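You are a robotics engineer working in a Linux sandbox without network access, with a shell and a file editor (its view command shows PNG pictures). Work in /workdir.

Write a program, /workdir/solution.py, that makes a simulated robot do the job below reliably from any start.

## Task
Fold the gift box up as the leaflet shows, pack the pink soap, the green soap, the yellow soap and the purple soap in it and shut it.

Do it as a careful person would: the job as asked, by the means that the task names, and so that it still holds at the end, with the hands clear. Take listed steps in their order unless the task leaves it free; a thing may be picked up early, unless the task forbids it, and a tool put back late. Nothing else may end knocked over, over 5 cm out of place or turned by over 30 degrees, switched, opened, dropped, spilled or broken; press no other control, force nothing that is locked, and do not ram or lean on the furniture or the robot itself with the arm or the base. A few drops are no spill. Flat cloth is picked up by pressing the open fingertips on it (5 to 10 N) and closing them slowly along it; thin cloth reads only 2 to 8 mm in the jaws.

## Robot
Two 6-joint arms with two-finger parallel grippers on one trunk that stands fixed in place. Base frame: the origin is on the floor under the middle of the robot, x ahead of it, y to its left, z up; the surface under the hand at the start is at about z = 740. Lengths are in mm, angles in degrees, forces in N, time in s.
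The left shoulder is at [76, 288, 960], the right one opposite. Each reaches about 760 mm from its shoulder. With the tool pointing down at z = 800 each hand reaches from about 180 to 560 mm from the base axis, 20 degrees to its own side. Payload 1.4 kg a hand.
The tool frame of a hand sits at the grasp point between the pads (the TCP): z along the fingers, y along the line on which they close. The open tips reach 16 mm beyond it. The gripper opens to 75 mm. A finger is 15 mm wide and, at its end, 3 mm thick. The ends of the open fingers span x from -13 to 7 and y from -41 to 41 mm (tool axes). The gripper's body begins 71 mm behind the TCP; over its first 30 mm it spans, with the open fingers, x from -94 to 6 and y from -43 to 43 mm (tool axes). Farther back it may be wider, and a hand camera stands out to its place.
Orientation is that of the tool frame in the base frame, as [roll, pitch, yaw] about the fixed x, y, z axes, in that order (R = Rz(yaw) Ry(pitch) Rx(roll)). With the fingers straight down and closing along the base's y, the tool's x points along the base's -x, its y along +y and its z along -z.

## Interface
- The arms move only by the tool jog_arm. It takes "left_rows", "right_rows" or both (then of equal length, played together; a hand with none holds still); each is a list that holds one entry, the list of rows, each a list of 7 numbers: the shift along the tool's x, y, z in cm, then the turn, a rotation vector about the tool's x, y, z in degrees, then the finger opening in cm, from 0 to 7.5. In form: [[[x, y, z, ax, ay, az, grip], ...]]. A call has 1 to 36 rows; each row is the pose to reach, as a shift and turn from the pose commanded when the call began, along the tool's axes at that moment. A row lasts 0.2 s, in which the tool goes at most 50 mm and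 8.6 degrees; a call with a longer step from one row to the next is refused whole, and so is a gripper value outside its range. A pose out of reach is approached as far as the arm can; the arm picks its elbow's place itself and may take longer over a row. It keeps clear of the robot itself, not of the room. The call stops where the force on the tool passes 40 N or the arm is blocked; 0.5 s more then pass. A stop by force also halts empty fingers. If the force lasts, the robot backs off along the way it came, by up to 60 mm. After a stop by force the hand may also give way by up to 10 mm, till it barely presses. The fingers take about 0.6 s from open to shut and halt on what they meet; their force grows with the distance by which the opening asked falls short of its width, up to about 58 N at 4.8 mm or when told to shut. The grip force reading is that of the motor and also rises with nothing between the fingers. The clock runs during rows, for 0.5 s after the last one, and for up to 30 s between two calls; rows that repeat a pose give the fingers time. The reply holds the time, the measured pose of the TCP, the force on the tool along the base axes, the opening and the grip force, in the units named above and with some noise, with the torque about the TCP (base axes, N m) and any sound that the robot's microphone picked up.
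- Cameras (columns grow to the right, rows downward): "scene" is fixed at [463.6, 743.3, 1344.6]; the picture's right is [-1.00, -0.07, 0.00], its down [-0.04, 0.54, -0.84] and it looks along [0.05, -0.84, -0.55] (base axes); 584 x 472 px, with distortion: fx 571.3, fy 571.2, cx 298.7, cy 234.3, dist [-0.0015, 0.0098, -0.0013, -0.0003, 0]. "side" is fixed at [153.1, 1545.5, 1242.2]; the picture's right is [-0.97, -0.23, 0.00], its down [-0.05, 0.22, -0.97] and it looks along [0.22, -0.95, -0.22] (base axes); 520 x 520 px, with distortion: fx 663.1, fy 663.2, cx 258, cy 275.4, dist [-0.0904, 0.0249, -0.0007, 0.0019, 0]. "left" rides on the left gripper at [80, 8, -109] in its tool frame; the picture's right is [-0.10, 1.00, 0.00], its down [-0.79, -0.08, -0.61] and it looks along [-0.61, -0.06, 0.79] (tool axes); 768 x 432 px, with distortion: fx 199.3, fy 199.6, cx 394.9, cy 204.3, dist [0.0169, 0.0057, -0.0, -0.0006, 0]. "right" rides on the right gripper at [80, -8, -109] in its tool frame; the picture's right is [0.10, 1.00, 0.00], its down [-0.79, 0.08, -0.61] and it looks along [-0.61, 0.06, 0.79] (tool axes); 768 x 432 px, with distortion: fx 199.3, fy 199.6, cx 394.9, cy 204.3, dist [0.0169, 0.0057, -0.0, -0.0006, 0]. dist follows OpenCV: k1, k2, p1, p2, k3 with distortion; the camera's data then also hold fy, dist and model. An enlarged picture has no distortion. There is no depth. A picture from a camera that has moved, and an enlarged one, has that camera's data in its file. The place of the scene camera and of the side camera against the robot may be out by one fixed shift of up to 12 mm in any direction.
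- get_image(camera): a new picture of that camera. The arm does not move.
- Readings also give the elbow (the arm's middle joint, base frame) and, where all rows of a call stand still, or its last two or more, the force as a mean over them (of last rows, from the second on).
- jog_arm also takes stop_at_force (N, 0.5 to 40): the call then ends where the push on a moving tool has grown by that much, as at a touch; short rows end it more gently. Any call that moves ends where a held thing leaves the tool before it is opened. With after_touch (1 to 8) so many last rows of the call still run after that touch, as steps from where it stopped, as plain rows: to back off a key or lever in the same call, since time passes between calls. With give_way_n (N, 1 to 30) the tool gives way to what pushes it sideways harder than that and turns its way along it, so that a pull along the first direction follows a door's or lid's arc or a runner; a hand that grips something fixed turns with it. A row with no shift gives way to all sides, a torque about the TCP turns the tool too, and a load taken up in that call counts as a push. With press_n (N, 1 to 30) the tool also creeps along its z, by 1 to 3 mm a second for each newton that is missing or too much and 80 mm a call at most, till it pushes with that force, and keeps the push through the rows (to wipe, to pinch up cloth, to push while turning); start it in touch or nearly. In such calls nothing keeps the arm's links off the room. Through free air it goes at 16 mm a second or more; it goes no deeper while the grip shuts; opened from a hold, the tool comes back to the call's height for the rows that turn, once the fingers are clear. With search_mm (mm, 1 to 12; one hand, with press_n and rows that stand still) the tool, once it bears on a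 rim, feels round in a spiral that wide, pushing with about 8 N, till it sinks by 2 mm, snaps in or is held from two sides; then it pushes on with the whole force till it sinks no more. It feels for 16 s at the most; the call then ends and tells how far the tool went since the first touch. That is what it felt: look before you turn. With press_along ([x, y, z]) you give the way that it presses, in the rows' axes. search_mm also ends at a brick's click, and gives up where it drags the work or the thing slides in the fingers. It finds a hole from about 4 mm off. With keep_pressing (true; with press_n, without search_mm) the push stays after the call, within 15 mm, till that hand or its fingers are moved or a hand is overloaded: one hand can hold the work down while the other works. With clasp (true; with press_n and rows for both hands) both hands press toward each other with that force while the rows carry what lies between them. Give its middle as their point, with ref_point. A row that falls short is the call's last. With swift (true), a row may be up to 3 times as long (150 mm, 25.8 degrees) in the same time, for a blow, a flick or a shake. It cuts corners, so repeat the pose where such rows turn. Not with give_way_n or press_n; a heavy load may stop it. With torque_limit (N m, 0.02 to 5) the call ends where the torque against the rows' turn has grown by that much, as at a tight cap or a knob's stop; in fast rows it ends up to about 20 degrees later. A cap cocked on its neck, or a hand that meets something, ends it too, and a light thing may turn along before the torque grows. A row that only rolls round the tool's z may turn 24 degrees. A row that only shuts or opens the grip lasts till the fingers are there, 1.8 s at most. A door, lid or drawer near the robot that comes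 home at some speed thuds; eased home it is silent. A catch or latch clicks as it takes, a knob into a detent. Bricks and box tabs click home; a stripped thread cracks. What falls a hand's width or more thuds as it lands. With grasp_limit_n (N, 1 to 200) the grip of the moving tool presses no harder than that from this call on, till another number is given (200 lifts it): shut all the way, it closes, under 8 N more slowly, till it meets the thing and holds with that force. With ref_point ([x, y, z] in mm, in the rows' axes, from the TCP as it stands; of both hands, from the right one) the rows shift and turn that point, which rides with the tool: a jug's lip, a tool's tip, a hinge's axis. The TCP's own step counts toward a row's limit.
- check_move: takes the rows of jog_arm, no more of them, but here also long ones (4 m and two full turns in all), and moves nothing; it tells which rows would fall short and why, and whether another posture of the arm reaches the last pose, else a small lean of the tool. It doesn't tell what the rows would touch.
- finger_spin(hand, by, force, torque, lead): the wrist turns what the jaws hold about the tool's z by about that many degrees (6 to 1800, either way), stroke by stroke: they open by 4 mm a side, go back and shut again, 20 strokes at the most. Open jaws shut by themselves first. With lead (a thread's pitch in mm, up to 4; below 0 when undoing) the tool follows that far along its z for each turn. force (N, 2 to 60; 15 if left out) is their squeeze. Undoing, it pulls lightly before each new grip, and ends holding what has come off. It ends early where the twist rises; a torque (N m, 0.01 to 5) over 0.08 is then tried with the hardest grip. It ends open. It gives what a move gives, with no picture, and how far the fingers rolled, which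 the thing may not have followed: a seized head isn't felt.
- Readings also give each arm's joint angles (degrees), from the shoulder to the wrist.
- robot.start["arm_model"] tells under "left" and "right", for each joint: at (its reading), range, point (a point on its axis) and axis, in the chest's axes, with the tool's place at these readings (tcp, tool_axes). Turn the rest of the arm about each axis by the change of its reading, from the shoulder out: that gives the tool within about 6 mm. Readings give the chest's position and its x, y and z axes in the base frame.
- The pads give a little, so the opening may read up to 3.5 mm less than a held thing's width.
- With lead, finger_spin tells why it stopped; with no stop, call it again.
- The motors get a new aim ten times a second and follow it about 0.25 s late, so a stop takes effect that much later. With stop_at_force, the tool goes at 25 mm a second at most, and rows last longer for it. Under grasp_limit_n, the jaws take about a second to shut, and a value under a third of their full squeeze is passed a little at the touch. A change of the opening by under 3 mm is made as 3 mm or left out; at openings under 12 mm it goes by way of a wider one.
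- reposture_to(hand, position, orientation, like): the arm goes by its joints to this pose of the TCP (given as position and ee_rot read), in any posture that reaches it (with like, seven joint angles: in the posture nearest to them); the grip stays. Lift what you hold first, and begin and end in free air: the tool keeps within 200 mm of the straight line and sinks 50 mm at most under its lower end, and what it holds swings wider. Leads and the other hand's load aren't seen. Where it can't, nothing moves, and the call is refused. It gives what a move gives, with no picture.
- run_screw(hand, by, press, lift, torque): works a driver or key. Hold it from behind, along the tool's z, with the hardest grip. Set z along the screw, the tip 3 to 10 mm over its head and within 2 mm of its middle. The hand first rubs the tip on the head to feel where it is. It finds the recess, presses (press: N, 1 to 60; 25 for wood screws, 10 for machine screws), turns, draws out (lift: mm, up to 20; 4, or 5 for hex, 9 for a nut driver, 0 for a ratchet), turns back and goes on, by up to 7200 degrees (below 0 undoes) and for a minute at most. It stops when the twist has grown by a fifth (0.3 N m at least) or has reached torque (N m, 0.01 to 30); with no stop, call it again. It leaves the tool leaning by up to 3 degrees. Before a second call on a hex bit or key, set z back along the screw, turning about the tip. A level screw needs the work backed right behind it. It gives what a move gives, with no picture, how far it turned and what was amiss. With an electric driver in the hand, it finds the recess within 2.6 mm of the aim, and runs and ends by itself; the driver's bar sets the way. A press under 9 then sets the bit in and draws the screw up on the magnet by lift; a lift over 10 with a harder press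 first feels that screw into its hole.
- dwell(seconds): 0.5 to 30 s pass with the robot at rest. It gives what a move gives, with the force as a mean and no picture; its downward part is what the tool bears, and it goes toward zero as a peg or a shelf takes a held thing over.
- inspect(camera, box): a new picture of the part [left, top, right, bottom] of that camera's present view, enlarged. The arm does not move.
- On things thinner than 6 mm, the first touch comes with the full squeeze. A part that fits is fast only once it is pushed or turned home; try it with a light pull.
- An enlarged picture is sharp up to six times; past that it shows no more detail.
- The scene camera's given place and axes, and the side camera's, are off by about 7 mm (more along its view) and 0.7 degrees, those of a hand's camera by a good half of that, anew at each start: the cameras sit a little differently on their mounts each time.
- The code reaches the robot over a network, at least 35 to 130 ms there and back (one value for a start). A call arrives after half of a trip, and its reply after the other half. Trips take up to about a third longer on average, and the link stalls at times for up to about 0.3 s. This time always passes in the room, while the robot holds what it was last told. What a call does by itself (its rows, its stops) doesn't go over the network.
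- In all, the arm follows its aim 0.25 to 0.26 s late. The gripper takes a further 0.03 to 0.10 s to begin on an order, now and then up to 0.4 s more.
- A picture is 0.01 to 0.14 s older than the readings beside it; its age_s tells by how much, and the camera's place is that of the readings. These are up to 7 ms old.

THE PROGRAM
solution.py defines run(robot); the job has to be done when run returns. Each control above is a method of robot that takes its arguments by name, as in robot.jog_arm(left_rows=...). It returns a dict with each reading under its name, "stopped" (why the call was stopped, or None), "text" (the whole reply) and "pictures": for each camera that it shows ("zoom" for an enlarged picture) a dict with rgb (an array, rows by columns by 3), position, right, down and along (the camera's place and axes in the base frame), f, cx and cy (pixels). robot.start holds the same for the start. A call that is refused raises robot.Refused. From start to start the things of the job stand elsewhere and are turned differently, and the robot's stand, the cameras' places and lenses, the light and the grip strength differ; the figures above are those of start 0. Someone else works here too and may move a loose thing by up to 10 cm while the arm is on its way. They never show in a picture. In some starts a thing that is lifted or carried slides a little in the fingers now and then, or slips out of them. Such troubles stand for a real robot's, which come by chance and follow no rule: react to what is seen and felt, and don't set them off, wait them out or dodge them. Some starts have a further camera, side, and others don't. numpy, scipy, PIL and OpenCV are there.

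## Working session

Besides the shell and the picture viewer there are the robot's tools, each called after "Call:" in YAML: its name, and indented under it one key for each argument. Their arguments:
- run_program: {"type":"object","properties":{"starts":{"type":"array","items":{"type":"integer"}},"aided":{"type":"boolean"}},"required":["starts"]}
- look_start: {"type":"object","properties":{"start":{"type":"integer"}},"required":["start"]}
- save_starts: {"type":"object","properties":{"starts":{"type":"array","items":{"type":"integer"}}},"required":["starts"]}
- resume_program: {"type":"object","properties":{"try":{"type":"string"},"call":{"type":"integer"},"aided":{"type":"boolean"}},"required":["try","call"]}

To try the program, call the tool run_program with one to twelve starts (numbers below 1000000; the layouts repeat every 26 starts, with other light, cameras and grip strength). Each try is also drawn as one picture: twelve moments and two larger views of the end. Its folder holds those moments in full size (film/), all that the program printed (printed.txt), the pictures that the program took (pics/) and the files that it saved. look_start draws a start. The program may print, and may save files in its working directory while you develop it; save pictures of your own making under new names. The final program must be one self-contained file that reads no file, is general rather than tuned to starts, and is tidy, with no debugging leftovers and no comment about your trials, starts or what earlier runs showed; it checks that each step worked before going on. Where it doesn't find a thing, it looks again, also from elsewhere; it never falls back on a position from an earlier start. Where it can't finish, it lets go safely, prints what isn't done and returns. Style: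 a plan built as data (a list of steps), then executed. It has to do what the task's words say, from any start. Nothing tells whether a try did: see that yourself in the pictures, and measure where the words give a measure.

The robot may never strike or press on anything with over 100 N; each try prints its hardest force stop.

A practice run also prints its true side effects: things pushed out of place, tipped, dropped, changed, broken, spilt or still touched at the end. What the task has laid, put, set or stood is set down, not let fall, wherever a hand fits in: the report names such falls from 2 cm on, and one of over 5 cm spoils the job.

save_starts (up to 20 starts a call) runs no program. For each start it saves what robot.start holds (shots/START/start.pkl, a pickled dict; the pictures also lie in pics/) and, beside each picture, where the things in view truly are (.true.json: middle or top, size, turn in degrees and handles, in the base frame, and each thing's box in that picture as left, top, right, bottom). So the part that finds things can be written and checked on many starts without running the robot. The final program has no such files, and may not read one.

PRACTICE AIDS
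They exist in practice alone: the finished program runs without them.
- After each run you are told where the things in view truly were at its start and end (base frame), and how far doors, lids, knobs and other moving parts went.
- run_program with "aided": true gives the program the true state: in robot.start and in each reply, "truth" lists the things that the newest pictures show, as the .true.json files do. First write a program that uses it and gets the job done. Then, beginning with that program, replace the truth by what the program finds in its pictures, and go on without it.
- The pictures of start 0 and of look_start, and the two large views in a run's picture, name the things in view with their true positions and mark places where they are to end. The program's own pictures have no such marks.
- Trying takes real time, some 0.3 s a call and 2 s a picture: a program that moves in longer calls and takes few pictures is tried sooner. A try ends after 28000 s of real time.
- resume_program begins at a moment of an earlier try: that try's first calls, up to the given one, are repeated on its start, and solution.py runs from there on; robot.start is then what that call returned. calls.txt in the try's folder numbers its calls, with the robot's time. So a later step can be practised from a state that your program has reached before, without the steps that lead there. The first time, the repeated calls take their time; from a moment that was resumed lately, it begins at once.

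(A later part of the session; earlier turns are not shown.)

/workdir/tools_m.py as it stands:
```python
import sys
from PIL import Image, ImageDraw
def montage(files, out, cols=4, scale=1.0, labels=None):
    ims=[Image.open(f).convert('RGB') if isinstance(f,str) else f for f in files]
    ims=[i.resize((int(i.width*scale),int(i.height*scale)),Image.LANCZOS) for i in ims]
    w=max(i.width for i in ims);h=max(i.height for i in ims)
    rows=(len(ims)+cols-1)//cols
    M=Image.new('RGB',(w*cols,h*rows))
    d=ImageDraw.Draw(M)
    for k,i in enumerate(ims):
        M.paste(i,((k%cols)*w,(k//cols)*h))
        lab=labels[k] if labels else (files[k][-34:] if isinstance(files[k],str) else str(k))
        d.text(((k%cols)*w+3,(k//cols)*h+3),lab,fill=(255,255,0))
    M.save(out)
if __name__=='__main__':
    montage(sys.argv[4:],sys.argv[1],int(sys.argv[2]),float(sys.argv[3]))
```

```bash
cd /workdir; cat src/c_box.py src/d_vision.py; cat tmp/pre2.py
```

```text
# ---------------------------------------------------------------- the box

CARD = 2.8
RIM = 51.0  # the height of the rolled front wall


def mirrored(outline):
    return [(-x, y) for x, y in outline[::-1]]


def symmetric(half):
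    return half + mirrored(half)


SIDE = [(86.5, -59), (134.7, -59), (134.7, 59), (86.5, 59)]
FRONT_EAR = [(89.9, -59), (89.9, -118.7), (122.9, -118.7), (132.8, -98.7), (132.8, -59)]
BACK_EAR = [(132.8, 59), (132.8, 94.1), (122.9, 113.8), (89.9, 113.8), (89.9, 59)]
WING = [(82, 116.4), (89.5, 117.8), (97.9, 123), (106.2, 131.8), (114.2, 144.1),
        (122.2, 160.4), (122.2, 201), (82, 216.8)]
SLOT = [(29.3, -57.6), (29.3, -53.1), (66, -53.1), (66, -57.6)]

# name: (the panel it hangs on, a point of its crease, the crease's axis, its flat outline)
PANELS = {
    'base': (None, ZERO, X, symmetric([(86.5, -61.6), (86.5, 61.6)])),
    'front wall': ('base', -61.6 * Y, -X, symmetric([(88.1, -110.3), (88.1, -66), (86.6, -61.6)])),
    'wall top': ('front wall', -109.7 * Y, -X, symmetric([(83.7, -116.5), (84, -110.3)])),
    'inner wall': ('wall top', -116.5 * Y, -X, symmetric([
        (31, -163.5), (32.8, -166.5), (63.6, -166.5), (65.3, -163.5), (81, -163.5),
        (83.7, -116.5)])),
    'back wall': ('base', 61.6 * Y, X, symmetric([(86.6, 61.6), (86.6, 110.6)])),
    'lid': ('back wall', 109.6 * Y, X, symmetric([(83, 110.6), (83, 223.6)])),
    'flap': ('lid', 222.6 * Y, X, symmetric([(77.3, 223.6), (65.7, 262.9)])),
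    'right side': ('base', 86.5 * X, -Y, SIDE),
    'left side': ('base', -86.5 * X, Y, mirrored(SIDE)),
    'right front ear': ('right side', -58.3 * Y, -X, FRONT_EAR),
    'left front ear': ('left side', -58.3 * Y, -X, mirrored(FRONT_EAR)),
    'right back ear': ('right side', 58.1 * Y, X, BACK_EAR),
    'left back ear': ('left side', 58.1 * Y, X, mirrored(BACK_EAR)),
    'right wing': ('lid', 81.9 * X, -Y, WING),
    'left wing': ('lid', -81.9 * X, Y, mirrored(WING)),
}
NAMES = list(PANELS)
INDEX = {name: k for k, name in enumerate(NAMES)}
OUTLINES = [np.array([(x, y, 0) for x, y in panel[3]]) for panel in PANELS.values()]
CREASE_POINTS = np.array([panel[1] for panel in PANELS.values()])
CREASE_AXES = np.array([panel[2] for panel in PANELS.values()])


def ancestry():
    """Which creases (columns) move each panel (rows)."""
    moved = np.zeros((len(NAMES), len(NAMES)), bool)
    for k, (parent, *_) in enumerate(PANELS.values()):
        if parent:
            moved[k] = moved[INDEX[parent]]
            moved[k, k] = True
    return moved


def blank_chart():
    """The panel at each quarter millimetre of the flat blank, or -1."""
    chart = np.full((2400, 1200), -1, np.int16)
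    for k, outline in enumerate(OUTLINES):
        cv2.fillPoly(chart, [np.rint(outline[:, :2] * 4 + [600, 1200]).astype(np.int32)], k)
    return chart


MOVED_BY = ancestry()
CHART = blank_chart()


def panel_at(flat):
    column = np.clip(flat[..., 0] * 4 + 600.5, 0, 1199).astype(int)
    return CHART[np.clip(flat[..., 1] * 4 + 1200.5, 0, 2399).astype(int), column]


def edge_samples(spacing=4.0):
    """Points along all edges: their panel, flat place, outward direction and neighbour."""
    slots = [(0, np.array([(x, y, 0) for x, y in slot])) for slot in (SLOT, mirrored(SLOT))]
    samples = []
    for k, outline in [*enumerate(OUTLINES), *slots]:
        for start, end in zip(outline, np.roll(outline, -1, axis=0)):
            length = norm(end - start)
            along = (end - start) / length
            out = np.cross(along, UP)
            count = int((length - 1) / spacing)
            for part in (np.arange(count) + 0.5) / max(count, 1):
                point = start + along * (1.5 + part * (length - 3))
                beyond = int(panel_at(point + out * 1.2))
                samples.append((k, point, out, -1 if beyond == k else beyond))
    return [np.array(column) for column in zip(*samples)]


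EDGE_PANEL, EDGE_POINT, EDGE_OUT, EDGE_NEIGHBOUR = edge_samples()


def folded(angles):
    """Axes and origin of each panel in the box frame; flat points lie in the card's middle."""
    axes, origins = [np.eye(3)], [UP * CARD / 2]
    for name in NAMES[1:]:
        parent, point, axis, _ = PANELS[name]
        turn = rot(axis * angles.get(name, 0.0))
        axes.append(axes[INDEX[parent]] @ turn)
        origins.append(origins[INDEX[parent]] + axes[INDEX[parent]] @ (point - turn @ point))
    return np.array(axes), np.array(origins)


def panel_frame(angles, name):
    axes, origins = folded(angles)
    return axes[INDEX[name]], origins[INDEX[name]]


@dataclass(frozen=True, eq=False)
class Box:
    """Where the box lies (x, y, yaw) and how far each crease is folded."""
    pose: np.ndarray
    angles: dict

    def bent(self, angles):
        return Box(self.pose, {**self.angles, **angles})

    def panels(self):
        origin, turn = placement(self.pose)
        axes, origins = folded(self.angles)
        return turn @ axes, origins @ turn.T + origin

    def edges(self):
        axes, origins = self.panels()
        return np.einsum('nij,nj->ni', axes[EDGE_PANEL], EDGE_POINT) + origins[EDGE_PANEL]

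    def distance(self, other):
        """How far the card's farthest points lie from where they do at the other pose."""
        shift = self.pose - other.pose
        return norm(shift[:2]) + 3 * abs(wrapped(shift[2]))


# ---------------------------------------------------------------- seeing the box

EVERY_EDGE = np.ones(len(EDGE_PANEL), bool)
CORNERS = np.vstack(OUTLINES)
CORNER_PANEL = np.repeat(np.arange(len(NAMES)), [len(outline) for outline in OUTLINES])
CORNER_STARTS = np.cumsum([len(outline) for outline in OUTLINES])[:-1]
SHRINK = 3  # silhouettes are compared in pictures this much smaller


def camera_pose(picture):
    u, _, v = np.linalg.svd(np.stack([picture[key] for key in ('right', 'down', 'along')], 1))
    return vec(*picture['position']), u @ v


def sample(image, pixels, outside=0):
    grid = np.asarray(pixels, np.float32)
    values = cv2.remap(image, grid.reshape(-1, 1, 2) if grid.ndim == 2 else grid, None,
                       cv2.INTER_LINEAR, borderValue=outside)
    return values.reshape(grid.shape[:-1] + image.shape[2:])


class Camera:
    """A pinhole camera at a place in the base frame."""

    def __init__(self, picture, eye, axes):
        self.eye, self.axes = eye, axes
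        self.focal = vec(picture['f'], picture.get('fy', picture['f']))
        self.centre = vec(picture['cx'], picture['cy'])
        self.size = vec(*picture['rgb'].shape[1::-1])

    def depth(self, points):
        return (points - self.eye) @ self.axes[:, 2]

    def pixels(self, points):
        local = (points - self.eye) @ self.axes
        flat = local[..., :2] / np.maximum(local[..., 2:], 10)
        return np.clip(flat * self.focal + self.centre, -9000, 9000)

    def on_level(self, pixels, height):
        """Where the rays through some pixels meet a level plane."""
        rays = (pixels - self.centre) / self.focal @ self.axes[:, :2].T + self.axes[:, 2]
        return self.eye + rays * (height - self.eye[2]) / np.minimum(rays[..., 2:], -1e-3)


class View(Camera):
    """A straightened picture with the robot masked out.

    slack is by how many mm and degrees its camera may lie off the given place.
    """

    def __init__(self, picture, eye, axes, balls, slack):
        super().__init__(picture, eye, axes)
        self.slack = np.repeat(slack, 3)
        rgb = picture['rgb'].astype(np.float32)
        self.clear = np.ones(rgb.shape[:2], np.float32)
        if 'dist' in picture:
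            lens = np.diag([*self.focal, 1])
            lens[:2, 2] = self.centre
            maps = cv2.initUndistortRectifyMap(lens, vec(*picture['dist']), None, lens,
                                               rgb.shape[1::-1], cv2.CV_32FC1)
            rgb = cv2.remap(rgb, *maps, cv2.INTER_CUBIC)
            self.clear = cv2.remap(self.clear, *maps, cv2.INTER_NEAREST)
        self.mask_out(balls)
        self.rgb = cv2.GaussianBlur(np.maximum(rgb, 0), (0, 0), 0.7)
        red, green, blue = np.moveaxis(self.rgb, 2, 0)
        level = cv2.blur(cv2.dilate(red, np.ones((9, 9), np.uint8)), (5, 5)) + 25
        self.shades = np.dstack([np.maximum((red - green) / level, -0.06), red / level,
                                 cv2.erode(self.clear, np.ones((3, 3), np.uint8))])
        pink = (red - green - np.maximum(green - blue, 0)) / (red + 25)
        self.pink = cv2.resize(np.clip((pink - 0.07) / 0.07, -1, 1) * self.clear, None,
                               fx=1 / SHRINK, fy=1 / SHRINK, interpolation=cv2.INTER_AREA)

    def mask_out(self, balls):
        turn = np.radians(np.arange(0, 360, 30))[:, None]
        for *middle, radius in balls:
            ray = middle - self.eye
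            if norm(ray) > 1.5 * radius and self.depth(vec(*middle)) > -radius / 2:
                x, y, _ = tool_axes(ray, self.axes @ vec(0.8, 0.6, 0)).T
                rim = self.pixels(middle + (1.1 * radius + 3) * (np.cos(turn) * x + np.sin(turn) * y))
                cv2.fillConvexPoly(self.clear, cv2.convexHull(rim.astype(np.int32)), 0)

    def silhouette(self, panels):
        axes, origins = panels
        corners = np.einsum('nij,nj->ni', axes[CORNER_PANEL], CORNERS) + origins[CORNER_PANEL]
        pixels = np.rint(((self.pixels(corners) + 0.5) / SHRINK - 0.5) * 8).astype(np.int32)
        mask = np.zeros(self.pink.shape, np.uint8)
        for outline in np.split(pixels, CORNER_STARTS):
            cv2.fillPoly(mask, [outline], 1, shift=3)
        return mask

    def overlap(self, panels):
        """The pink less the other area within the box's outline, in units of 150 square mm."""
        pixel = SHRINK * (self.eye[2] - TABLE) / max(0.5, -self.axes[2, 2]) / self.focal[0]
        return self.pink[self.silhouette(panels) > 0].sum() * pixel ** 2 / 150

    def hidden(self, panels, points, own):
        axes, origins = panels
        eye = np.einsum('kji,kj->ki', axes, self.eye - origins)[:, None]
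        rays = (points - self.eye) @ axes
        part = (np.sign(eye[..., 2]) * CARD / 2 - eye[..., 2]) / (rays[..., 2] + 1e-9)
        panel = np.arange(len(NAMES))[:, None]
        covers = panel_at(eye + rays * part[..., None]) == panel
        before = (part > 0) & (part < 1 - 2.5 / norm(points - self.eye))
        return (covers & before & (panel != own)).any(0)

    def edges(self, panels, chosen, reach, steps):
        """Look for the chosen edges of the box within `reach` mm of where they should be.

        For each edge point in sight this gives its index, its place, the direction across it,
        the pixels per mm there, and how far off and how clearly an edge shows.
        """
        axes, origins = panels
        height = ((self.eye - origins) * axes[:, :, 2]).sum(1)
        face = np.sign(height)
        crease = EDGE_NEIGHBOUR >= 0
        index = np.flatnonzero(chosen & (~crease | (face[EDGE_PANEL] < face[EDGE_NEIGHBOUR])))
        panel = EDGE_PANEL[index]
        flat = EDGE_POINT[index] + EDGE_OUT[index] * crease[index, None] * 0.8
        flat[:, 2] = face[panel] * CARD / 2
        points = np.einsum('nij,nj->ni', axes[panel], flat) + origins[panel]
        out = np.einsum('nij,nj->ni', axes[panel], EDGE_OUT[index])
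        across = np.cross(points - self.eye, np.cross(axes[panel, :, 2], out))
        across *= (np.sign((across * out).sum(1)) / norm(across))[:, None]
        pixels, normals = self.pixels(points), across @ self.axes[:, :2] / self.focal
        scale = 1 / (np.maximum(self.depth(points), 1) * norm(normals) + 1e-9)
        normals /= norm(normals)[:, None] + 1e-9
        keep = (self.depth(points) > 20) & (abs(height[panel]) > 0.12 * norm(points - self.eye))
        keep &= ((pixels > 2) & (pixels < self.size - 3)).all(1)
        if keep.any():
            keep[keep] = sample(self.clear, pixels[keep]) > 0.99
            keep[keep] = ~self.hidden(panels, points[keep], panel[keep])
        if reach > 7 and keep.any():
            beyond = pixels[keep, None] + (normals * scale[:, None])[keep, None] * [[6], [reach]]
            keep[keep] = ~sample(self.silhouette(panels), beyond / SHRINK).any(1)
        if not keep.any():
            return None
        pixels, normals, scale = pixels[keep, None], normals[keep, None], scale[keep]
        span = np.maximum(reach * scale, 1.5)[:, None]
        places = np.linspace(-1, 1, 2 * steps + 1)
        half = np.maximum(1.0, span / steps)
        inner, outer = (sample(self.shades, pixels + normals * (span * places + d)[..., None])
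                        for d in (-half, half))
        fall = inner - outer
        strength = np.maximum(fall[..., 0], 0.35 * abs(fall[..., 1]))
        strength *= (inner[..., 0] > 0.06) & (np.minimum(inner[..., 2], outer[..., 2]) > 0.99)
        best = (strength * (1 - 0.15 * places ** 2)).argmax(1)
        clarity = np.minimum(strength[np.arange(len(best)), best] / 0.11, 1)
        return index[keep], points[keep], across[keep], scale, places[best] * span[:, 0] / scale, clarity


def likeness(box, views, chosen=EVERY_EDGE):
    """How well the pictures bear a box out, by its outline and by the chosen edges."""
    panels, total = box.panels(), 0.0
    for view in views:
        total += view.overlap(panels)
        found = view.edges(panels, chosen, 1.6, 2) if chosen.any() else None
        if found:
            total += (found[-1] - 0.4).sum()
    return total


def support(box, views):
    """For each panel, how many of its edge points should be in sight and how many show."""
    due, shown = np.zeros((2, len(NAMES)))
    for view in views:
        found = view.edges(box.panels(), EVERY_EDGE, 1.6, 3)
        if found:
            np.add.at(due, EDGE_PANEL[found[0]], 1)
            np.add.at(shown, EDGE_PANEL[found[0]], found[-1] > 0.55)
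    return due, shown


def slid(box, views, step):
    """Slide and turn a box until its outline covers the most pink."""
    def value(pose):
        moved = Box(pose, box.angles)
        return likeness(moved, views, ~EVERY_EDGE) - 0.1 * moved.distance(box)

    moves = np.vstack([np.eye(3), -np.eye(3)]) * [1, 1, 0.4]
    pose, best = box.pose, value(box.pose)
    while step > 2:
        values = [value(pose + move * step) for move in moves]
        if max(values) > best:
            pose, best = pose + moves[np.argmax(values)] * step, max(values)
        else:
            step /= 2
    return Box(pose, box.angles)


def searched(angles, views):
    """The likeliest places of a box anywhere on the table."""
    boxes = [Box(vec(*pose), angles) for pose in itertools.product(
        range(260, 720, 65), range(-150, 450, 65), range(-180, 180, 30))]
    boxes.sort(key=lambda box: -likeness(box, views, ~EVERY_EDGE))
    boxes = [slid(box, views, 24) for box in boxes[:10]]
    return sorted(boxes, key=lambda box: -likeness(box, views, ~EVERY_EDGE))


def edges_of(names):
    """The edges that move with any of these creases."""
    return MOVED_BY[:, [INDEX[name] for name in names]].any(1)[EDGE_PANEL]


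def refined(box, views, reaches, pose_slack=30.0, angle_slack=6.0, chosen=EVERY_EDGE):
    """Fit the box, and each camera within its slack, to the edges in the pictures.

    The cameras are moved in place. Also gives the information matrix of the last camera.
    """
    count = 3 + len(NAMES)
    slack = np.concatenate([[pose_slack] * 3, [angle_slack] * len(NAMES),
                            *(view.slack for view in views)])
    total = np.zeros(len(slack))
    for reach in reaches:
        axes, origins = panels = box.panels()
        hinge_axes = np.einsum('kij,kj->ki', axes, CREASE_AXES) * np.pi / 180
        hinges = np.einsum('kij,kj->ki', axes, CREASE_POINTS) + origins
        rows, misses, noises = [np.zeros((0, len(slack)))], [[]], [[]]
        for k, view in enumerate(views):
            found = view.edges(panels, chosen, reach, 14)
            if found:
                index, points, across, scale, miss, _ = (part[found[-1] > 0.5] for part in found)
                row = np.zeros((len(index), len(slack)))
                row[:, :2] = across[:, :2]
                row[:, 2] = np.cross(points - origins[0], across)[:, 2] * np.pi / 180
                swing = np.cross(hinge_axes, points[:, None] - hinges)
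                row[:, 3:count] = (swing * across[:, None]).sum(2) * MOVED_BY[EDGE_PANEL[index]]
                row[:, count + 6 * k:][:, :6] = -np.c_[
                    across, np.cross(points - view.eye, across) * np.pi / 180]
                rows.append(row)
                misses.append(miss)
                noises.append(np.hypot(0.4 / scale, 0.2 + reach / 8))
        rows, misses, noises = map(np.concatenate, (rows, misses, noises))
        change = np.zeros(len(slack))
        for width in (4, 2.5, 2):
            weights = 1 / (1 + ((misses - rows @ change) / noises / width) ** 2) ** 2 / noises ** 2 / 4
            information = rows.T @ (rows * weights[:, None])
            change = np.linalg.solve(information + np.diag(slack ** -2.0),
                                     rows.T @ (weights * misses) - total / slack ** 2)
        total += change
        box = Box(box.pose + change[:3], {name: box.angles.get(name, 0.0) + turn
                                          for name, turn in zip(NAMES, change[3:])})
        for view, shift in zip(views, change[count:].reshape(-1, 6)):
            view.eye, view.axes = view.eye + shift[:3], rot(shift[3:]) @ view.axes
    return box, information[-6:, -6:]


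def swept(box, views, name):
    """Try every angle of one crease. Also tells by how much the best beats all unlike it."""
    angles = np.arange(0, 131, 3.0)
    chosen = edges_of([name])
    values = np.array([likeness(box.bent({name: angle}), views, chosen) for angle in angles])
    values -= np.minimum(abs(angles - box.angles[name]) / 12, 3)
    best = angles[values.argmax()]
    return box.bent({name: best}), values.max() - values[abs(angles - best) > 14].max()
import glob,pickle,json,time,sys
class _D:
    def __getattr__(s,n): return lambda *a,**k:None
dev=_D()
for f in sorted(glob.glob('/workdir/src/[a-y]_*.py')): exec(compile(open(f).read(),f,'exec'))
np.set_printoptions(suppress=True,precision=1,linewidth=200)
sys.path.insert(0,'/workdir')
from tools_m import montage
from PIL import Image
def overlay(view,box,k=1):
    im=(255*(np.clip(view.rgb,0,255)/255)**.8).astype(np.uint8);im[view.clear<.5]=im[view.clear<.5]//2+np.array([0,0,70],np.uint8)
    im=cv2.resize(im,None,fx=k,fy=k)
    f=view.edges(box.panels(),EVERY_EDGE,1.6,3) if box is not None else None
    if f:
        for u,c in zip(view.pixels(f[1]),f[-1]): cv2.circle(im,tuple(np.round((u+.5)*k-.5).astype(int)),1,(0,255,0) if c>.55 else (255,0,0),-1)
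    return Image.fromarray(im)
def truebox(truth):
    TN={'lid flap':'flap','right lid wing':'right wing','left lid wing':'left wing'}
    A={TN.get(t['name'][9:],t['name'][9:]):t['now'] for t in truth if 'now' in t and t['name'].startswith('gift')}
    P=[vec(*t['centre'][:2],t['yaw']) for t in truth if t['name']=='gift box']
    return Box(P[0] if P else None,A)
```

```bash
cd /workdir; cat dev/two.py
```

```text
OTHER={'left':'right','right':'left'}
def balls(h,w):
    q=ik(h,w.tcp,w.R)
    if q is None: return None
    P=chain(h,q)[0];g=w.g/2
    T=[(x,s*(y+k*g),z,r) for s in(-1,1) for x,y,z,r,k in((0,1,8,8,1),(-11,3,-12,17,1),(-24,7,-38,27,1),(-68,8,-66,24,1),(-14,8,-66,22,1),(-72,30,-84,22,0),(-14,30,-84,22,0))]
    T=np.array(T+[(-44,0,-120,40),(-44,0,-166,42),(80,0,-109,30),(30,0,-115,22)])
    arm=[(*(P[i]+(P[i+1]-P[i])*t),r) for i,r,n in((3,42,2),(2,38,5),(1,42,4)) for t in np.arange(n)/n]
    return np.vstack([np.c_[T[:,:3]@w.R.T+w.tcp,T[:,3]],arm])
def apart(A,B):
    if A is None or B is None: return -99.
    return (np.linalg.norm(A[:,None,:3]-B[None,:,:3],axis=2)-A[:,None,3]-B[None,:,3]).min()
def tilted(az,a,spin):
    """axes of a hand whose top leans by a toward azimuth az; spin = azimuth of the closing line before leaning"""
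    return rv(np.array([-cs(az)[1],cs(az)[0],0])*a)@axes(-UP,[*cs(spin),0])
NIB=np.array([(x,s*(2.5+.18*d),-d) for d in range(0,48,3) for s in(-1,1) for x in(-6-.85*d,6)])
def touch(A,panel,uv,R,off=0.,g=0):
    """closed hand whose tip is by the point uv of a panel's outer face, just touching the panel"""
    Q,t=fold(A)[panel];V=NIB@R.T@Q;on=inside(PANELS[panel][3],V[:,:2]+uv);on[:4]=True;k=np.flatnonzero(on)[V[on,2].argmax()]
    w=Wp(t+Q@[*uv,-1.4-off-V[k,2]],R,g);w.at_uv=V[k,:2]+uv;return w
def score(b,h,way,other=None):
    ws=b.W(h,way,1);m=min(20,*[fit(h,w) for w in ws])
    if other is not None and m>0: m=min(m,*[apart(balls(h,w),other)/1.5 for w in ws])
    return m
def hold(b,h,pt,az,leans=(15,25,35),P=17,spins=range(0,360,30)):
    o=max((score(b,h,[Wp(pt,tilted(az+d,a,s),0)])-.2*abs(a-25)-.05*abs(d),d,a,s) for d in(-40,-20,0,20,40) if len(leans)>1 or d==0 for a in leans for s in spins);print('  hold',o)
    w=Wp([*pt[:2],2.8],tilted(az+o[1],o[2],o[3]),0);w.p[2]+=-(NIB[:4]@w.R.T)[:,2].min();b.flip[h]=1
    b.travel(h,w.but(p=w.p+UP*70));b.run(h,[w.but(p=w.p+UP*8),w,w.but(F=-UP*P)],step=15);b.st('hold',h,[])
def unhold(b,h):
    w=b.relax(h);b.send({h:[w.but(F=ZERO),w.but(F=ZERO,p=w.p+UP*80)]},step=25)
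def ear2(b,h,n,end=152):
    sg=1 if n[-1]=='+' else -1;fb=-1 if n[0]=='f' else 1;sd='side'+n[-1];a0=b.A[n];oth=balls(OTHER[h],b.aim[OTHER[h]]);far=112 if fb<0 else 108
    def way(R,k):
        T=lambda a,s=None,**kw:touch({**b.A,n:a,sd:s or np.interp(a,[0,10,90,150],[b.A[sd],84,82,76])},n,(sg*np.interp(a,[30,120],[104,114]),fb*np.interp(a,[0,70],[far,100])),R,**kw)
        return [T(a0,off=10)]+[T(a) for a in np.linspace(a0,end,k)],T
    def value(R):
        ws,T=way(R,4);lev=lambda u:(abs(u[0])-86.5)/(abs(u[1])-58)
        return score(b,h,ws,oth)-25*max(lev(T(5,87).at_uv),lev(T(25,87).at_uv))-8*lev(T(end).at_uv)
    o=max((value(tilted(az,a,s))-.1*a,az,a,s) for a in(12,24) for az in range(0,360,45) for s in range(0,360,45))
    ws,T=way(tilted(*o[1:]),14);b.flip[h]=1;print('  ear',o,T(5,87).at_uv,T(25,87).at_uv,T(end).at_uv)
    b.travel(h,ws[0].but(p=ws[0].p+UP*50));b.run(h,ws[:3],step=5);b.st('begun',h,[n,sd]);b.run(h,ws[3:]);b.wait(3);b.st('swept',h,[n,sd])
    back=[T(a) for a in np.linspace(end,80,8)];b.run(h,back+[back[-1].but(p=back[-1].p+UP*45)]);b.r.get_image(camera='scene');b.wait(.5);b.st('off',h,[n,sd])
def nudge(b,h,sg):
    n='side+' if sg>0 else 'side-';oth=balls(OTHER[h],b.aim[OTHER[h]])
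    def way(R): return [touch({n:b.A[n]},n,(sg*120,10),R,off=10),touch({n:93},n,(sg*120,10),R).but(F=[-sg*3,0,0]),touch({n:70},n,(sg*120,10),R,off=6)]
    o=max((score(b,h,way(tilted(az,a,s)),oth)-.1*a,az,a,s) for a in(0,12,24) for az in range(0,360,45) for s in range(0,360,45));ws=way(tilted(*o[1:]));b.flip[h]=1
    b.travel(h,ws[0].but(p=ws[0].p+UP*45));b.run(h,ws[:2],step=6);b.st('pushed',h,[n]);b.run(h,[ws[2],ws[2].but(p=ws[2].p+UP*45)],step=8);b.st('off',h,[n])
def roll(b,h,sg,x,yg=20):
    o=OTHER[h];only=['front','top','inner','side+','side-','fear+','fear-']
    def ang(f,a): t=min(max(a/2,a-11),90);return dict(front=f,top=t,inner=a-t)
    def Rr(l,t,f): return tilted(-90,l,90+f*90)@rv([0,t,0])
    def ways(t,f):
        def T(fr,a,l,F): return touch(ang(fr,a),'inner',(x,-146),Rr(l,t,f)).but(F=F*fold(ang(fr,a))['inner'][0][:,2])
        w=T(12,12,40,0);low=[w.but(p=[x,-183,10]),w.but(p=[x,-153,9]),w.but(p=[x,-149,14],F=[0,1,1])]
        up=[T(*v) for v in((20,20,40,2.5),(30,21,38,2.5),(40,22,35,2.5),(50,22,32,2.5),(60,22,30,2.5),(70,22,30,2.5),(80,22,30,3),(91,24,30,5.5))]
        sgn=np.sign(w.R[1,1]);over=[]
        for a,l,more in((40,30,15),(65,28,15),(90,25,18),(105,20,6),(120,15,0),(135,10,-3),(150,5,-3),(165,2,-4),(180,0,-4)):
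            Q,p=fold(ang(90,a))['inner'];P=p+Q@[x,-146,-1.4];g=(P[1]+63)/cs(l)[0];F=7*Q[:,2]
            if a<80: g=45
            if a>100: F=np.array([0,0,-7.])
            over.append(Wp(P,Rr(l,t,f),g+more,(0,sgn*(g+max(0,more))/2,16),F))
        return low,up,over
    take_side(b,o,sg,yg,tilts=(-30,));G=side_grip(b,*b.hold,0);oth=balls(o,b.aim[o])
    m=max((score(b,h,sum(ways(t,f),[]),oth)-.2*abs(t),t,f) for t in range(-30,31,10) for f in(0,2));print('roll',m)
    low,up,over=ways(*m[1:]);b.flip[h]=1
    def note(t,snap=1):
        if snap: b.snap((0,-50,35),110);b.r.get_image(camera=h)
        b.wait(.5);b.st(t,h,only)
    b.run(o,[G.but(p=G.p+UP*38)]);b.travel(h,low[0].but(p=low[0].p+UP*40));b.run(h,low[:2]);note('under',0)
    b.send({o:b.W(o,[G,G.but(F=-UP*20)]),h:b.W(h,low[2:])},step=8);note('down',0)
    b.run(h,up,step=8);note('up');b.mark('up')
    b.run(h,over[:1],step=8);note('open',0);b.run(h,over[1:3],step=8,grasp_limit_n=25);note('90')
    b.run(h,over[3:5],step=4);note('120',0);b.run(h,over[5:7],step=4);note('150');b.run(h,over[7:],step=4);note('180')
    w=over[-1];b.run(h,[w.but(g=0)]*3,grasp_limit_n=45);note('shut',0)
    w=b.relax(h,TIP);b.send({h:[w.but(g=30,F=ZERO)]},grasp_limit_n=200);note('opened',0);b.send({h:[w.but(g=30,F=ZERO,p=w.p-w.R[:,2]*45)]},step=25);let_go(b,o);note('off')
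def crease(b,h,panel,pt,out,L,over=165,P=22,r=28):
    out=np.array(out,float);pt=np.array(pt,float);a0=b.A[panel];e=max(L*cs(a0)[0],0)+1.4;d=min(68-e,L+16);A=pt-out*d+UP*2.8
    def W(ph):
        c,s=cs(ph);x,z=d+r*c+1.4*s,r*s-1.4*c-1.4;g=np.hypot(x,z);return lean(A,out,np.degrees(np.arctan2(z,x)),g,-1,P,g-2,3)
    arc=[W(ph) for ph in np.linspace(115,over,5)]
    b.pick(h,[lean(A,out,0,75,-1)]+arc);b.travel(h,lean(A+UP*(L+15),out,0,75,-1))
    b.run(h,[lean(A+UP*6,out,0,75,-1),lean(A,out,0,75,-1),lean(A,out,0,75,-1,P)],step=10)
    b.run(h,[lean(A,out,8,d+8,-1,P,d+6,3)]+arc,grasp_limit_n=16,step=6);b.wait(3);b.st('creased',h,[panel])
    f=b.flip[h];w=b.relax(h,(0,-f*b.last[h+'_finger_gap']/2,16));A=b.B.T@(w.p-b.c);A[2]=2.8
    b.run(h,[lean(A,out,20,75,-1,P*.6)],grasp_limit_n=200,step=4);b.run(h,[lean(A,out,20,75,-1),lean(A+UP*65,out,10,75,-1)],step=25);b.look();b.st('off',h,[panel])
class Local:
    """rows in a frame of their own, which can be tied to where the hand has got to"""
    def __init__(s,b,h): s.b,s.h,s.c,s.B,s.f=b,h,b.c,b.B,b.flip[h]
    def run(s,way,**k): s.b.send({s.h:[w.moved(s.c,s.B,s.f) for w in way]},**k)
    def tie(s,w,turn=True):
        v=w.moved(ZERO,np.eye(3),s.f);p,R=s.b.true(s.h);B=R@v.R.T if turn else s.B;c=p+R@v.at-B@v.p
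        d=(s.B.T@(c+B@w.p-s.c-s.B@w.p),s.B.T@logr(B@s.B.T));s.c,s.B=c,B;a=s.b.aim[s.h];s.b.aim[s.h]=a.but(p=p+R@v.at,at=v.at,R=B@v.R if turn else a.R);return d
def pinch3(b,h,panel,pt,out,L,P=26,S=16,X=6,end=22,over=160):
    out=np.array(out,float);pt=np.array(pt,float);only=[panel];a0=b.A[panel];e=max(L*cs(a0)[0],0)+1.4*cs(a0)[1];z0=L*cs(a0)[1];a1=-2.1
    def W(d,a,g,P=0,Po=0,cmd=None,X=0,up=0): return lean(pt-out*d+UP*(2.8+up),out,a,g,-1,P+Po,cmd,X).but(T=np.cross(out*g,-UP*Po)/1000)
    def arc(ph,r=28):
        c,s=cs(ph);x,z=d+r*c+1.4*s,r*s-1.4*c-1.4;g=np.hypot(x,z);return W(d,np.degrees(np.arctan2(z,x)),g,P*.8,0,g-2,X/2)
    d=min(75-e-6,L+16);b.pick2(h,[W(d,a,75,P,0,None,X) for a in(a1,end)]);b.travel(h,W(d,a1,75,up=z0+15));m=Local(b,h)
    m.run([W(d,a1,75,up=6),W(d,a1,75),W(d,a1,75,9,9)],step=10);m.tie(W(d,a1,75))
    if a0<40:
        m.run([W(d,a1,75,P,3)]+[W(d,a1,72,P,3,60,X)]*3,grasp_limit_n=S+2);g=min(75,b.last[h+'_finger_gap']+1.5);d=g-e;m.tie(W(d,a1,g),False);b.st(' squeezed',h,only)
        def gap(a): c,s=cs(a);return d*c+np.sqrt(max(0,L*L-(z0+d*s+1.4)**2))
        m.run([W(d,a,gap(a),P,0,gap(a)-15,X) for a in np.linspace(0,end,12)],grasp_limit_n=S)
        if a0>14: g=(d+4)/cs(end)[0];m.run([W(d,end,g,P,0,g-2,X)],step=4)
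    else:
        m.run([W(d,8,d+8,P*.8,0,d+6,X/2)]+[arc(ph) for ph in np.linspace(115,over,5)],grasp_limit_n=16,step=6);end=20
    b.wait(3);b.st(' held',h,only);g=b.last[h+'_finger_gap'];m.tie(W(d,end,g),False)
    m.run([W(d,end,75,P*.6)],grasp_limit_n=200,step=4);m.tie(W(d,end,75),False);m.run([W(d,end,75),W(d,end/2,75,up=65)],step=25);b.look();b.st('off',h,only)

def pick2(s,h,way):
    def lag(w): q=ik(h,w.tcp,w.R);return np.linalg.norm(chain(h,q+s.load(h,w)*(1/STIFF+GIVE))[2]-w.tcp)
    sc={f:min(min(fit(h,w),15) for w in s.W(h,way,f)) for f in(1,-1)};lg={f:max(lag(w) for w in s.W(h,way,f)) if sc[f]>0 else 999 for f in sc};s.flip[h]=max(sc,key=lambda f:sc[f]-max(lg[f],90)/3);print('   flips',sc,lg)
Dev.pick2=pick2
def wall_grip(t,g,back=0,F=ZERO): z=np.array([cs(t)[1],0,-cs(t)[0]]);return Wp(np.array([0,-58.3,20])-z*back,axes(z,[0,1,0]),g,TIP,F)
def back_up(b,h,o):
    only=['back','lid','flap','bear+','bear-']
    _,b.flip[o],t=max((min(20,*[fit(o,w) for w in b.W(o,[wall_grip(t,0,k) for k in(0,50)],f)])-.2*abs(t),f,t) for f in(1,-1) for t in range(-30,31,10));print('wall',_,b.flip[o],t)
    b.travel(o,wall_grip(t,35,50));b.run(o,[wall_grip(t,35)]);b.run(o,[wall_grip(t,0)]*4,grasp_limit_n=45);G=wall_grip(t,0);oth=balls(o,b.aim[o]);b.st('took',o,only)
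    def ways(t,f):
        Rr=lambda l:tilted(90,l,90+f*90)@rv([0,t,0])
        def T(bk,ld,s,l,F): A=dict(back=bk,lid=ld);return touch(A,'lid',(0,109.6+s),Rr(l)).but(F=F*fold(A)['lid'][0][:,2])
        w=T(10,5,95,40,0);low=[w.but(p=[0,250,10]),w.but(p=[0,206,10]),w.but(p=[0,203,16],F=[0,-1,1])]
        return low,[T(*v) for v in((14,9,92,40,1.5),(24,12,88,40,1.5),(36,14,80,40,2),(50,15,62,40,2),(64,15,42,40,2.5),(76,15,32,40,3),(86,16,28,40,3.5))]
    m=max((score(b,h,sum(ways(t,f),[]),oth)-.2*abs(t),t,f) for t in range(-30,31,10) for f in(0,2));print('back',m);low,up=ways(*m[1:]);b.flip[h]=1
    Q=rv([14,0,0]);c=np.array([0,-63,0.]);b.run(o,[G.moved(c-Q@c+UP*3,Q)]);b.st('tipped',o,only);b.snap((0,100,40),170)
    b.travel(h,low[0].but(p=low[0].p+UP*70));b.run(h,low[:2]);b.send({o:b.W(o,[G,G.but(F=-UP*10)]),h:b.W(h,low[2:])},step=8);b.st('down',h,only)
    b.run(h,up[:3],step=8);b.st('half',h,only);b.snap((0,100,40),170);b.run(h,up[3:],step=8);b.wait(3);b.st('up',h,only);b.snap((0,60,60),170)
    b.run(h,[up[-2].but(F=ZERO),up[-3].but(F=ZERO),up[-3].but(F=ZERO,p=up[-3].p+[0,90,0])],step=10);let_go(b,o);b.look();b.st('off',h,only);b.snap((0,60,60),170)
def carry(b,o,goal):
    c,B=np.r_[goal[:2],740],rot([0,0,goal[2]])
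    _,b.flip[o],t=max((min(20,*[fit(o,w) for w in b.W(o,[wall_grip(t,0,k) for k in(0,50)],f)+[wall_grip(t,0,k).moved(c,B,f) for k in(0,50)]])-.2*abs(t),f,t) for f in(1,-1) for t in range(-30,31,10));print('carry',_,b.flip[o],t)
    b.travel(o,wall_grip(t,35,50));b.run(o,[wall_grip(t,35)]);b.run(o,[wall_grip(t,0)]*4,grasp_limit_n=45)
    b.send({o:[wall_grip(t,0).moved(c,B,b.flip[o])]});let_go(b,o);b.look();b.st('moved',o)

def shut(b,h,o):
    only=['back','lid','flap','wing+','wing-']
    m=max((score(b,o,[Wp([0,-58.5,52],tilted(-90,40,90+f*90)@rv([0,t,0]),0)])-.2*abs(t),t,f) for t in range(-30,31,10) for f in(0,2));print('holder',m);b.flip[o]=1
    H=Wp([0,-59.5,52],tilted(-90,40,90+m[2]*90)@rv([0,m[1],0]),0);b.travel(o,H.but(p=H.p+UP*25));b.run(o,[H,H.but(F=[0,2,-12])]);b.st('hold',o,only);oth=balls(o,b.aim[o])
    def ways(t,f):
        Rr=lambda l:tilted(90,l,90+f*90)@rv([0,t,0])
        def T(bk,ld,s,l,F,off=0): A=dict(back=bk,lid=ld);return touch(A,'lid',(0,109.6+s),Rr(l),off).but(F=F*fold(A)['lid'][0][:,2])
        return [T(45,8,75,45,0,15)]+[T(*v) for v in((55,15,75,45,1),(70,26,75,40,1.5),(84,40,75,35,2),(89,54,75,30,2.5),(90,64,75,25,3),(90,72,75,20,3),(90,80,78,20,3),(90,90,80,20,4))]
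    m=max((score(b,h,ways(t,f),oth)-.2*abs(t),t,f) for t in range(-30,31,10) for f in(0,2));print('shut',m);ws=ways(*m[1:]);b.flip[h]=1
    def note(t): b.snap((0,0,55),120);b.r.get_image(camera='scene');b.wait(.5);b.st(t,h,only)
    b.send({h:b.W(h,[ws[0].but(p=ws[0].p+[0,50,0]),ws[0]])});b.run(h,ws[1:5],step=8);note('54');b.mark('half')
    for w in ws[5:]: b.run(h,[w],step=4);note('on')
    unhold(b,o);w=ws[-1];b.run(h,[w.but(p=w.p+[0,-22,0]),w.but(p=w.p+[0,-22,0],F=-UP*15)]);b.wait(3);note('pressed');unhold(b,h);b.wait(5);note('off')
def shut2(b,h,o):
    only=['back','lid','flap','wing+','wing-']
    def note(t): b.snap((0,0,55),120);b.r.get_image(camera=o);b.wait(.5);b.st(t,h,only);b.st(t,o,[])
    Ro=lambda l,t,f:tilted(-90,l,90+f*90)@rv([0,t,0])
    def P(el,fl,r,F,R,off=0): A=dict(back=90,lid=90-el,flap=fl);return touch(A,'flap',(0,222.6+r),R,off).but(F=F*fold(A)['flap'][0][:,2])
    def push(R): return [P(32,57,25,0,R,12),P(32,62,25,1,R),P(30,80,25,3.5,R),P(27,95,25,6,R),P(23,104,25,7,R),P(16,103,25,7,R)]
    m=max((score(b,o,[Wp([0,-58.5,52],Ro(40,t,f),0)]+push(Ro(45,t,f)))-.2*abs(t),t,f) for t in range(-30,31,10) for f in(0,2));print('holder',m);b.flip[o]=1
    H=Wp([0,-59.5,52],Ro(40,*m[1:]),0);ps=push(Ro(45,*m[1:]));b.travel(o,H.but(p=H.p+UP*25));b.run(o,[H,H.but(F=[0,2,-12])]);oth=balls(o,b.aim[o])
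    def ways(t,f):
        Rr=lambda l:tilted(90,l,90+f*90)@rv([0,t,0]);sg=np.sign(Rr(0)[1,1])
        def T(bk,ld,s,l,F,off=0): Q,p=fold(dict(back=bk,lid=ld))['lid'];return Wp(p+Q@[0,109.6+s,-1.4-off],Rr(l),70,(0,-sg*36,16),F*Q[:,2])
        def S(el,Fy=0,Fz=0):
            l=np.interp(el,[0,16,24,32],[15,30,37,43]);p=np.array([0,65,34.]);w=Wp(p,Rr(l),70,(0,sg*35,16),[0,-Fy,-Fz]);return w.but(T=np.cross(w.R@[0,-sg*70,0],[0,0,-Fz])/1000)
        return [T(45,8,58,55,0,15)]+[T(*v) for v in((55,14,58,52,1),(70,24,58,48,2),(84,36,58,45,3),(89,48,58,43,3))]+[S(32,1,3.5)],S
    m=max((score(b,h,ways(t,f)[0],oth)-.2*abs(t),t,f) for t in range(-30,31,10) for f in(0,2));print('shut',m);ws,S=ways(*m[1:]);b.flip[h]=1
    b.send({h:b.W(h,[ws[0].but(p=ws[0].p+[0,30,0]),ws[0]])});b.run(h,ws[1:],step=8);note('32');b.mark('half')
    b.run(o,[H,H.but(p=H.p+[0,-35,4]),ps[0].but(p=ps[0].p+[0,-40,0]),ps[0]]);note('free')
    for w,el in zip(ps[1:],(32,31,29,25,18)):
        b.send({o:b.W(o,[w]),h:b.W(h,[S(el,-w.F[1]*-1,1.5)])},step=5);note('push')
    w=ps[-1];b.send({o:b.W(o,[w.but(F=ZERO,p=w.p+[0,-4,3]),w.but(F=ZERO,p=w.p+[0,-50,40])]),h:b.W(h,[S(16,0,3),S(15,0,4)])},step=8);note('out')
    b.run(h,[S(7,0,6),S(0,0,9)],step=4);note('home');w=b.relax(h);b.send({h:[w.but(F=ZERO,T=ZERO),w.but(F=ZERO,T=ZERO,p=w.p+[0,10,20]),w.but(F=ZERO,T=ZERO,p=w.p+[0,120,90])]});b.wait(10);note('off')
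```

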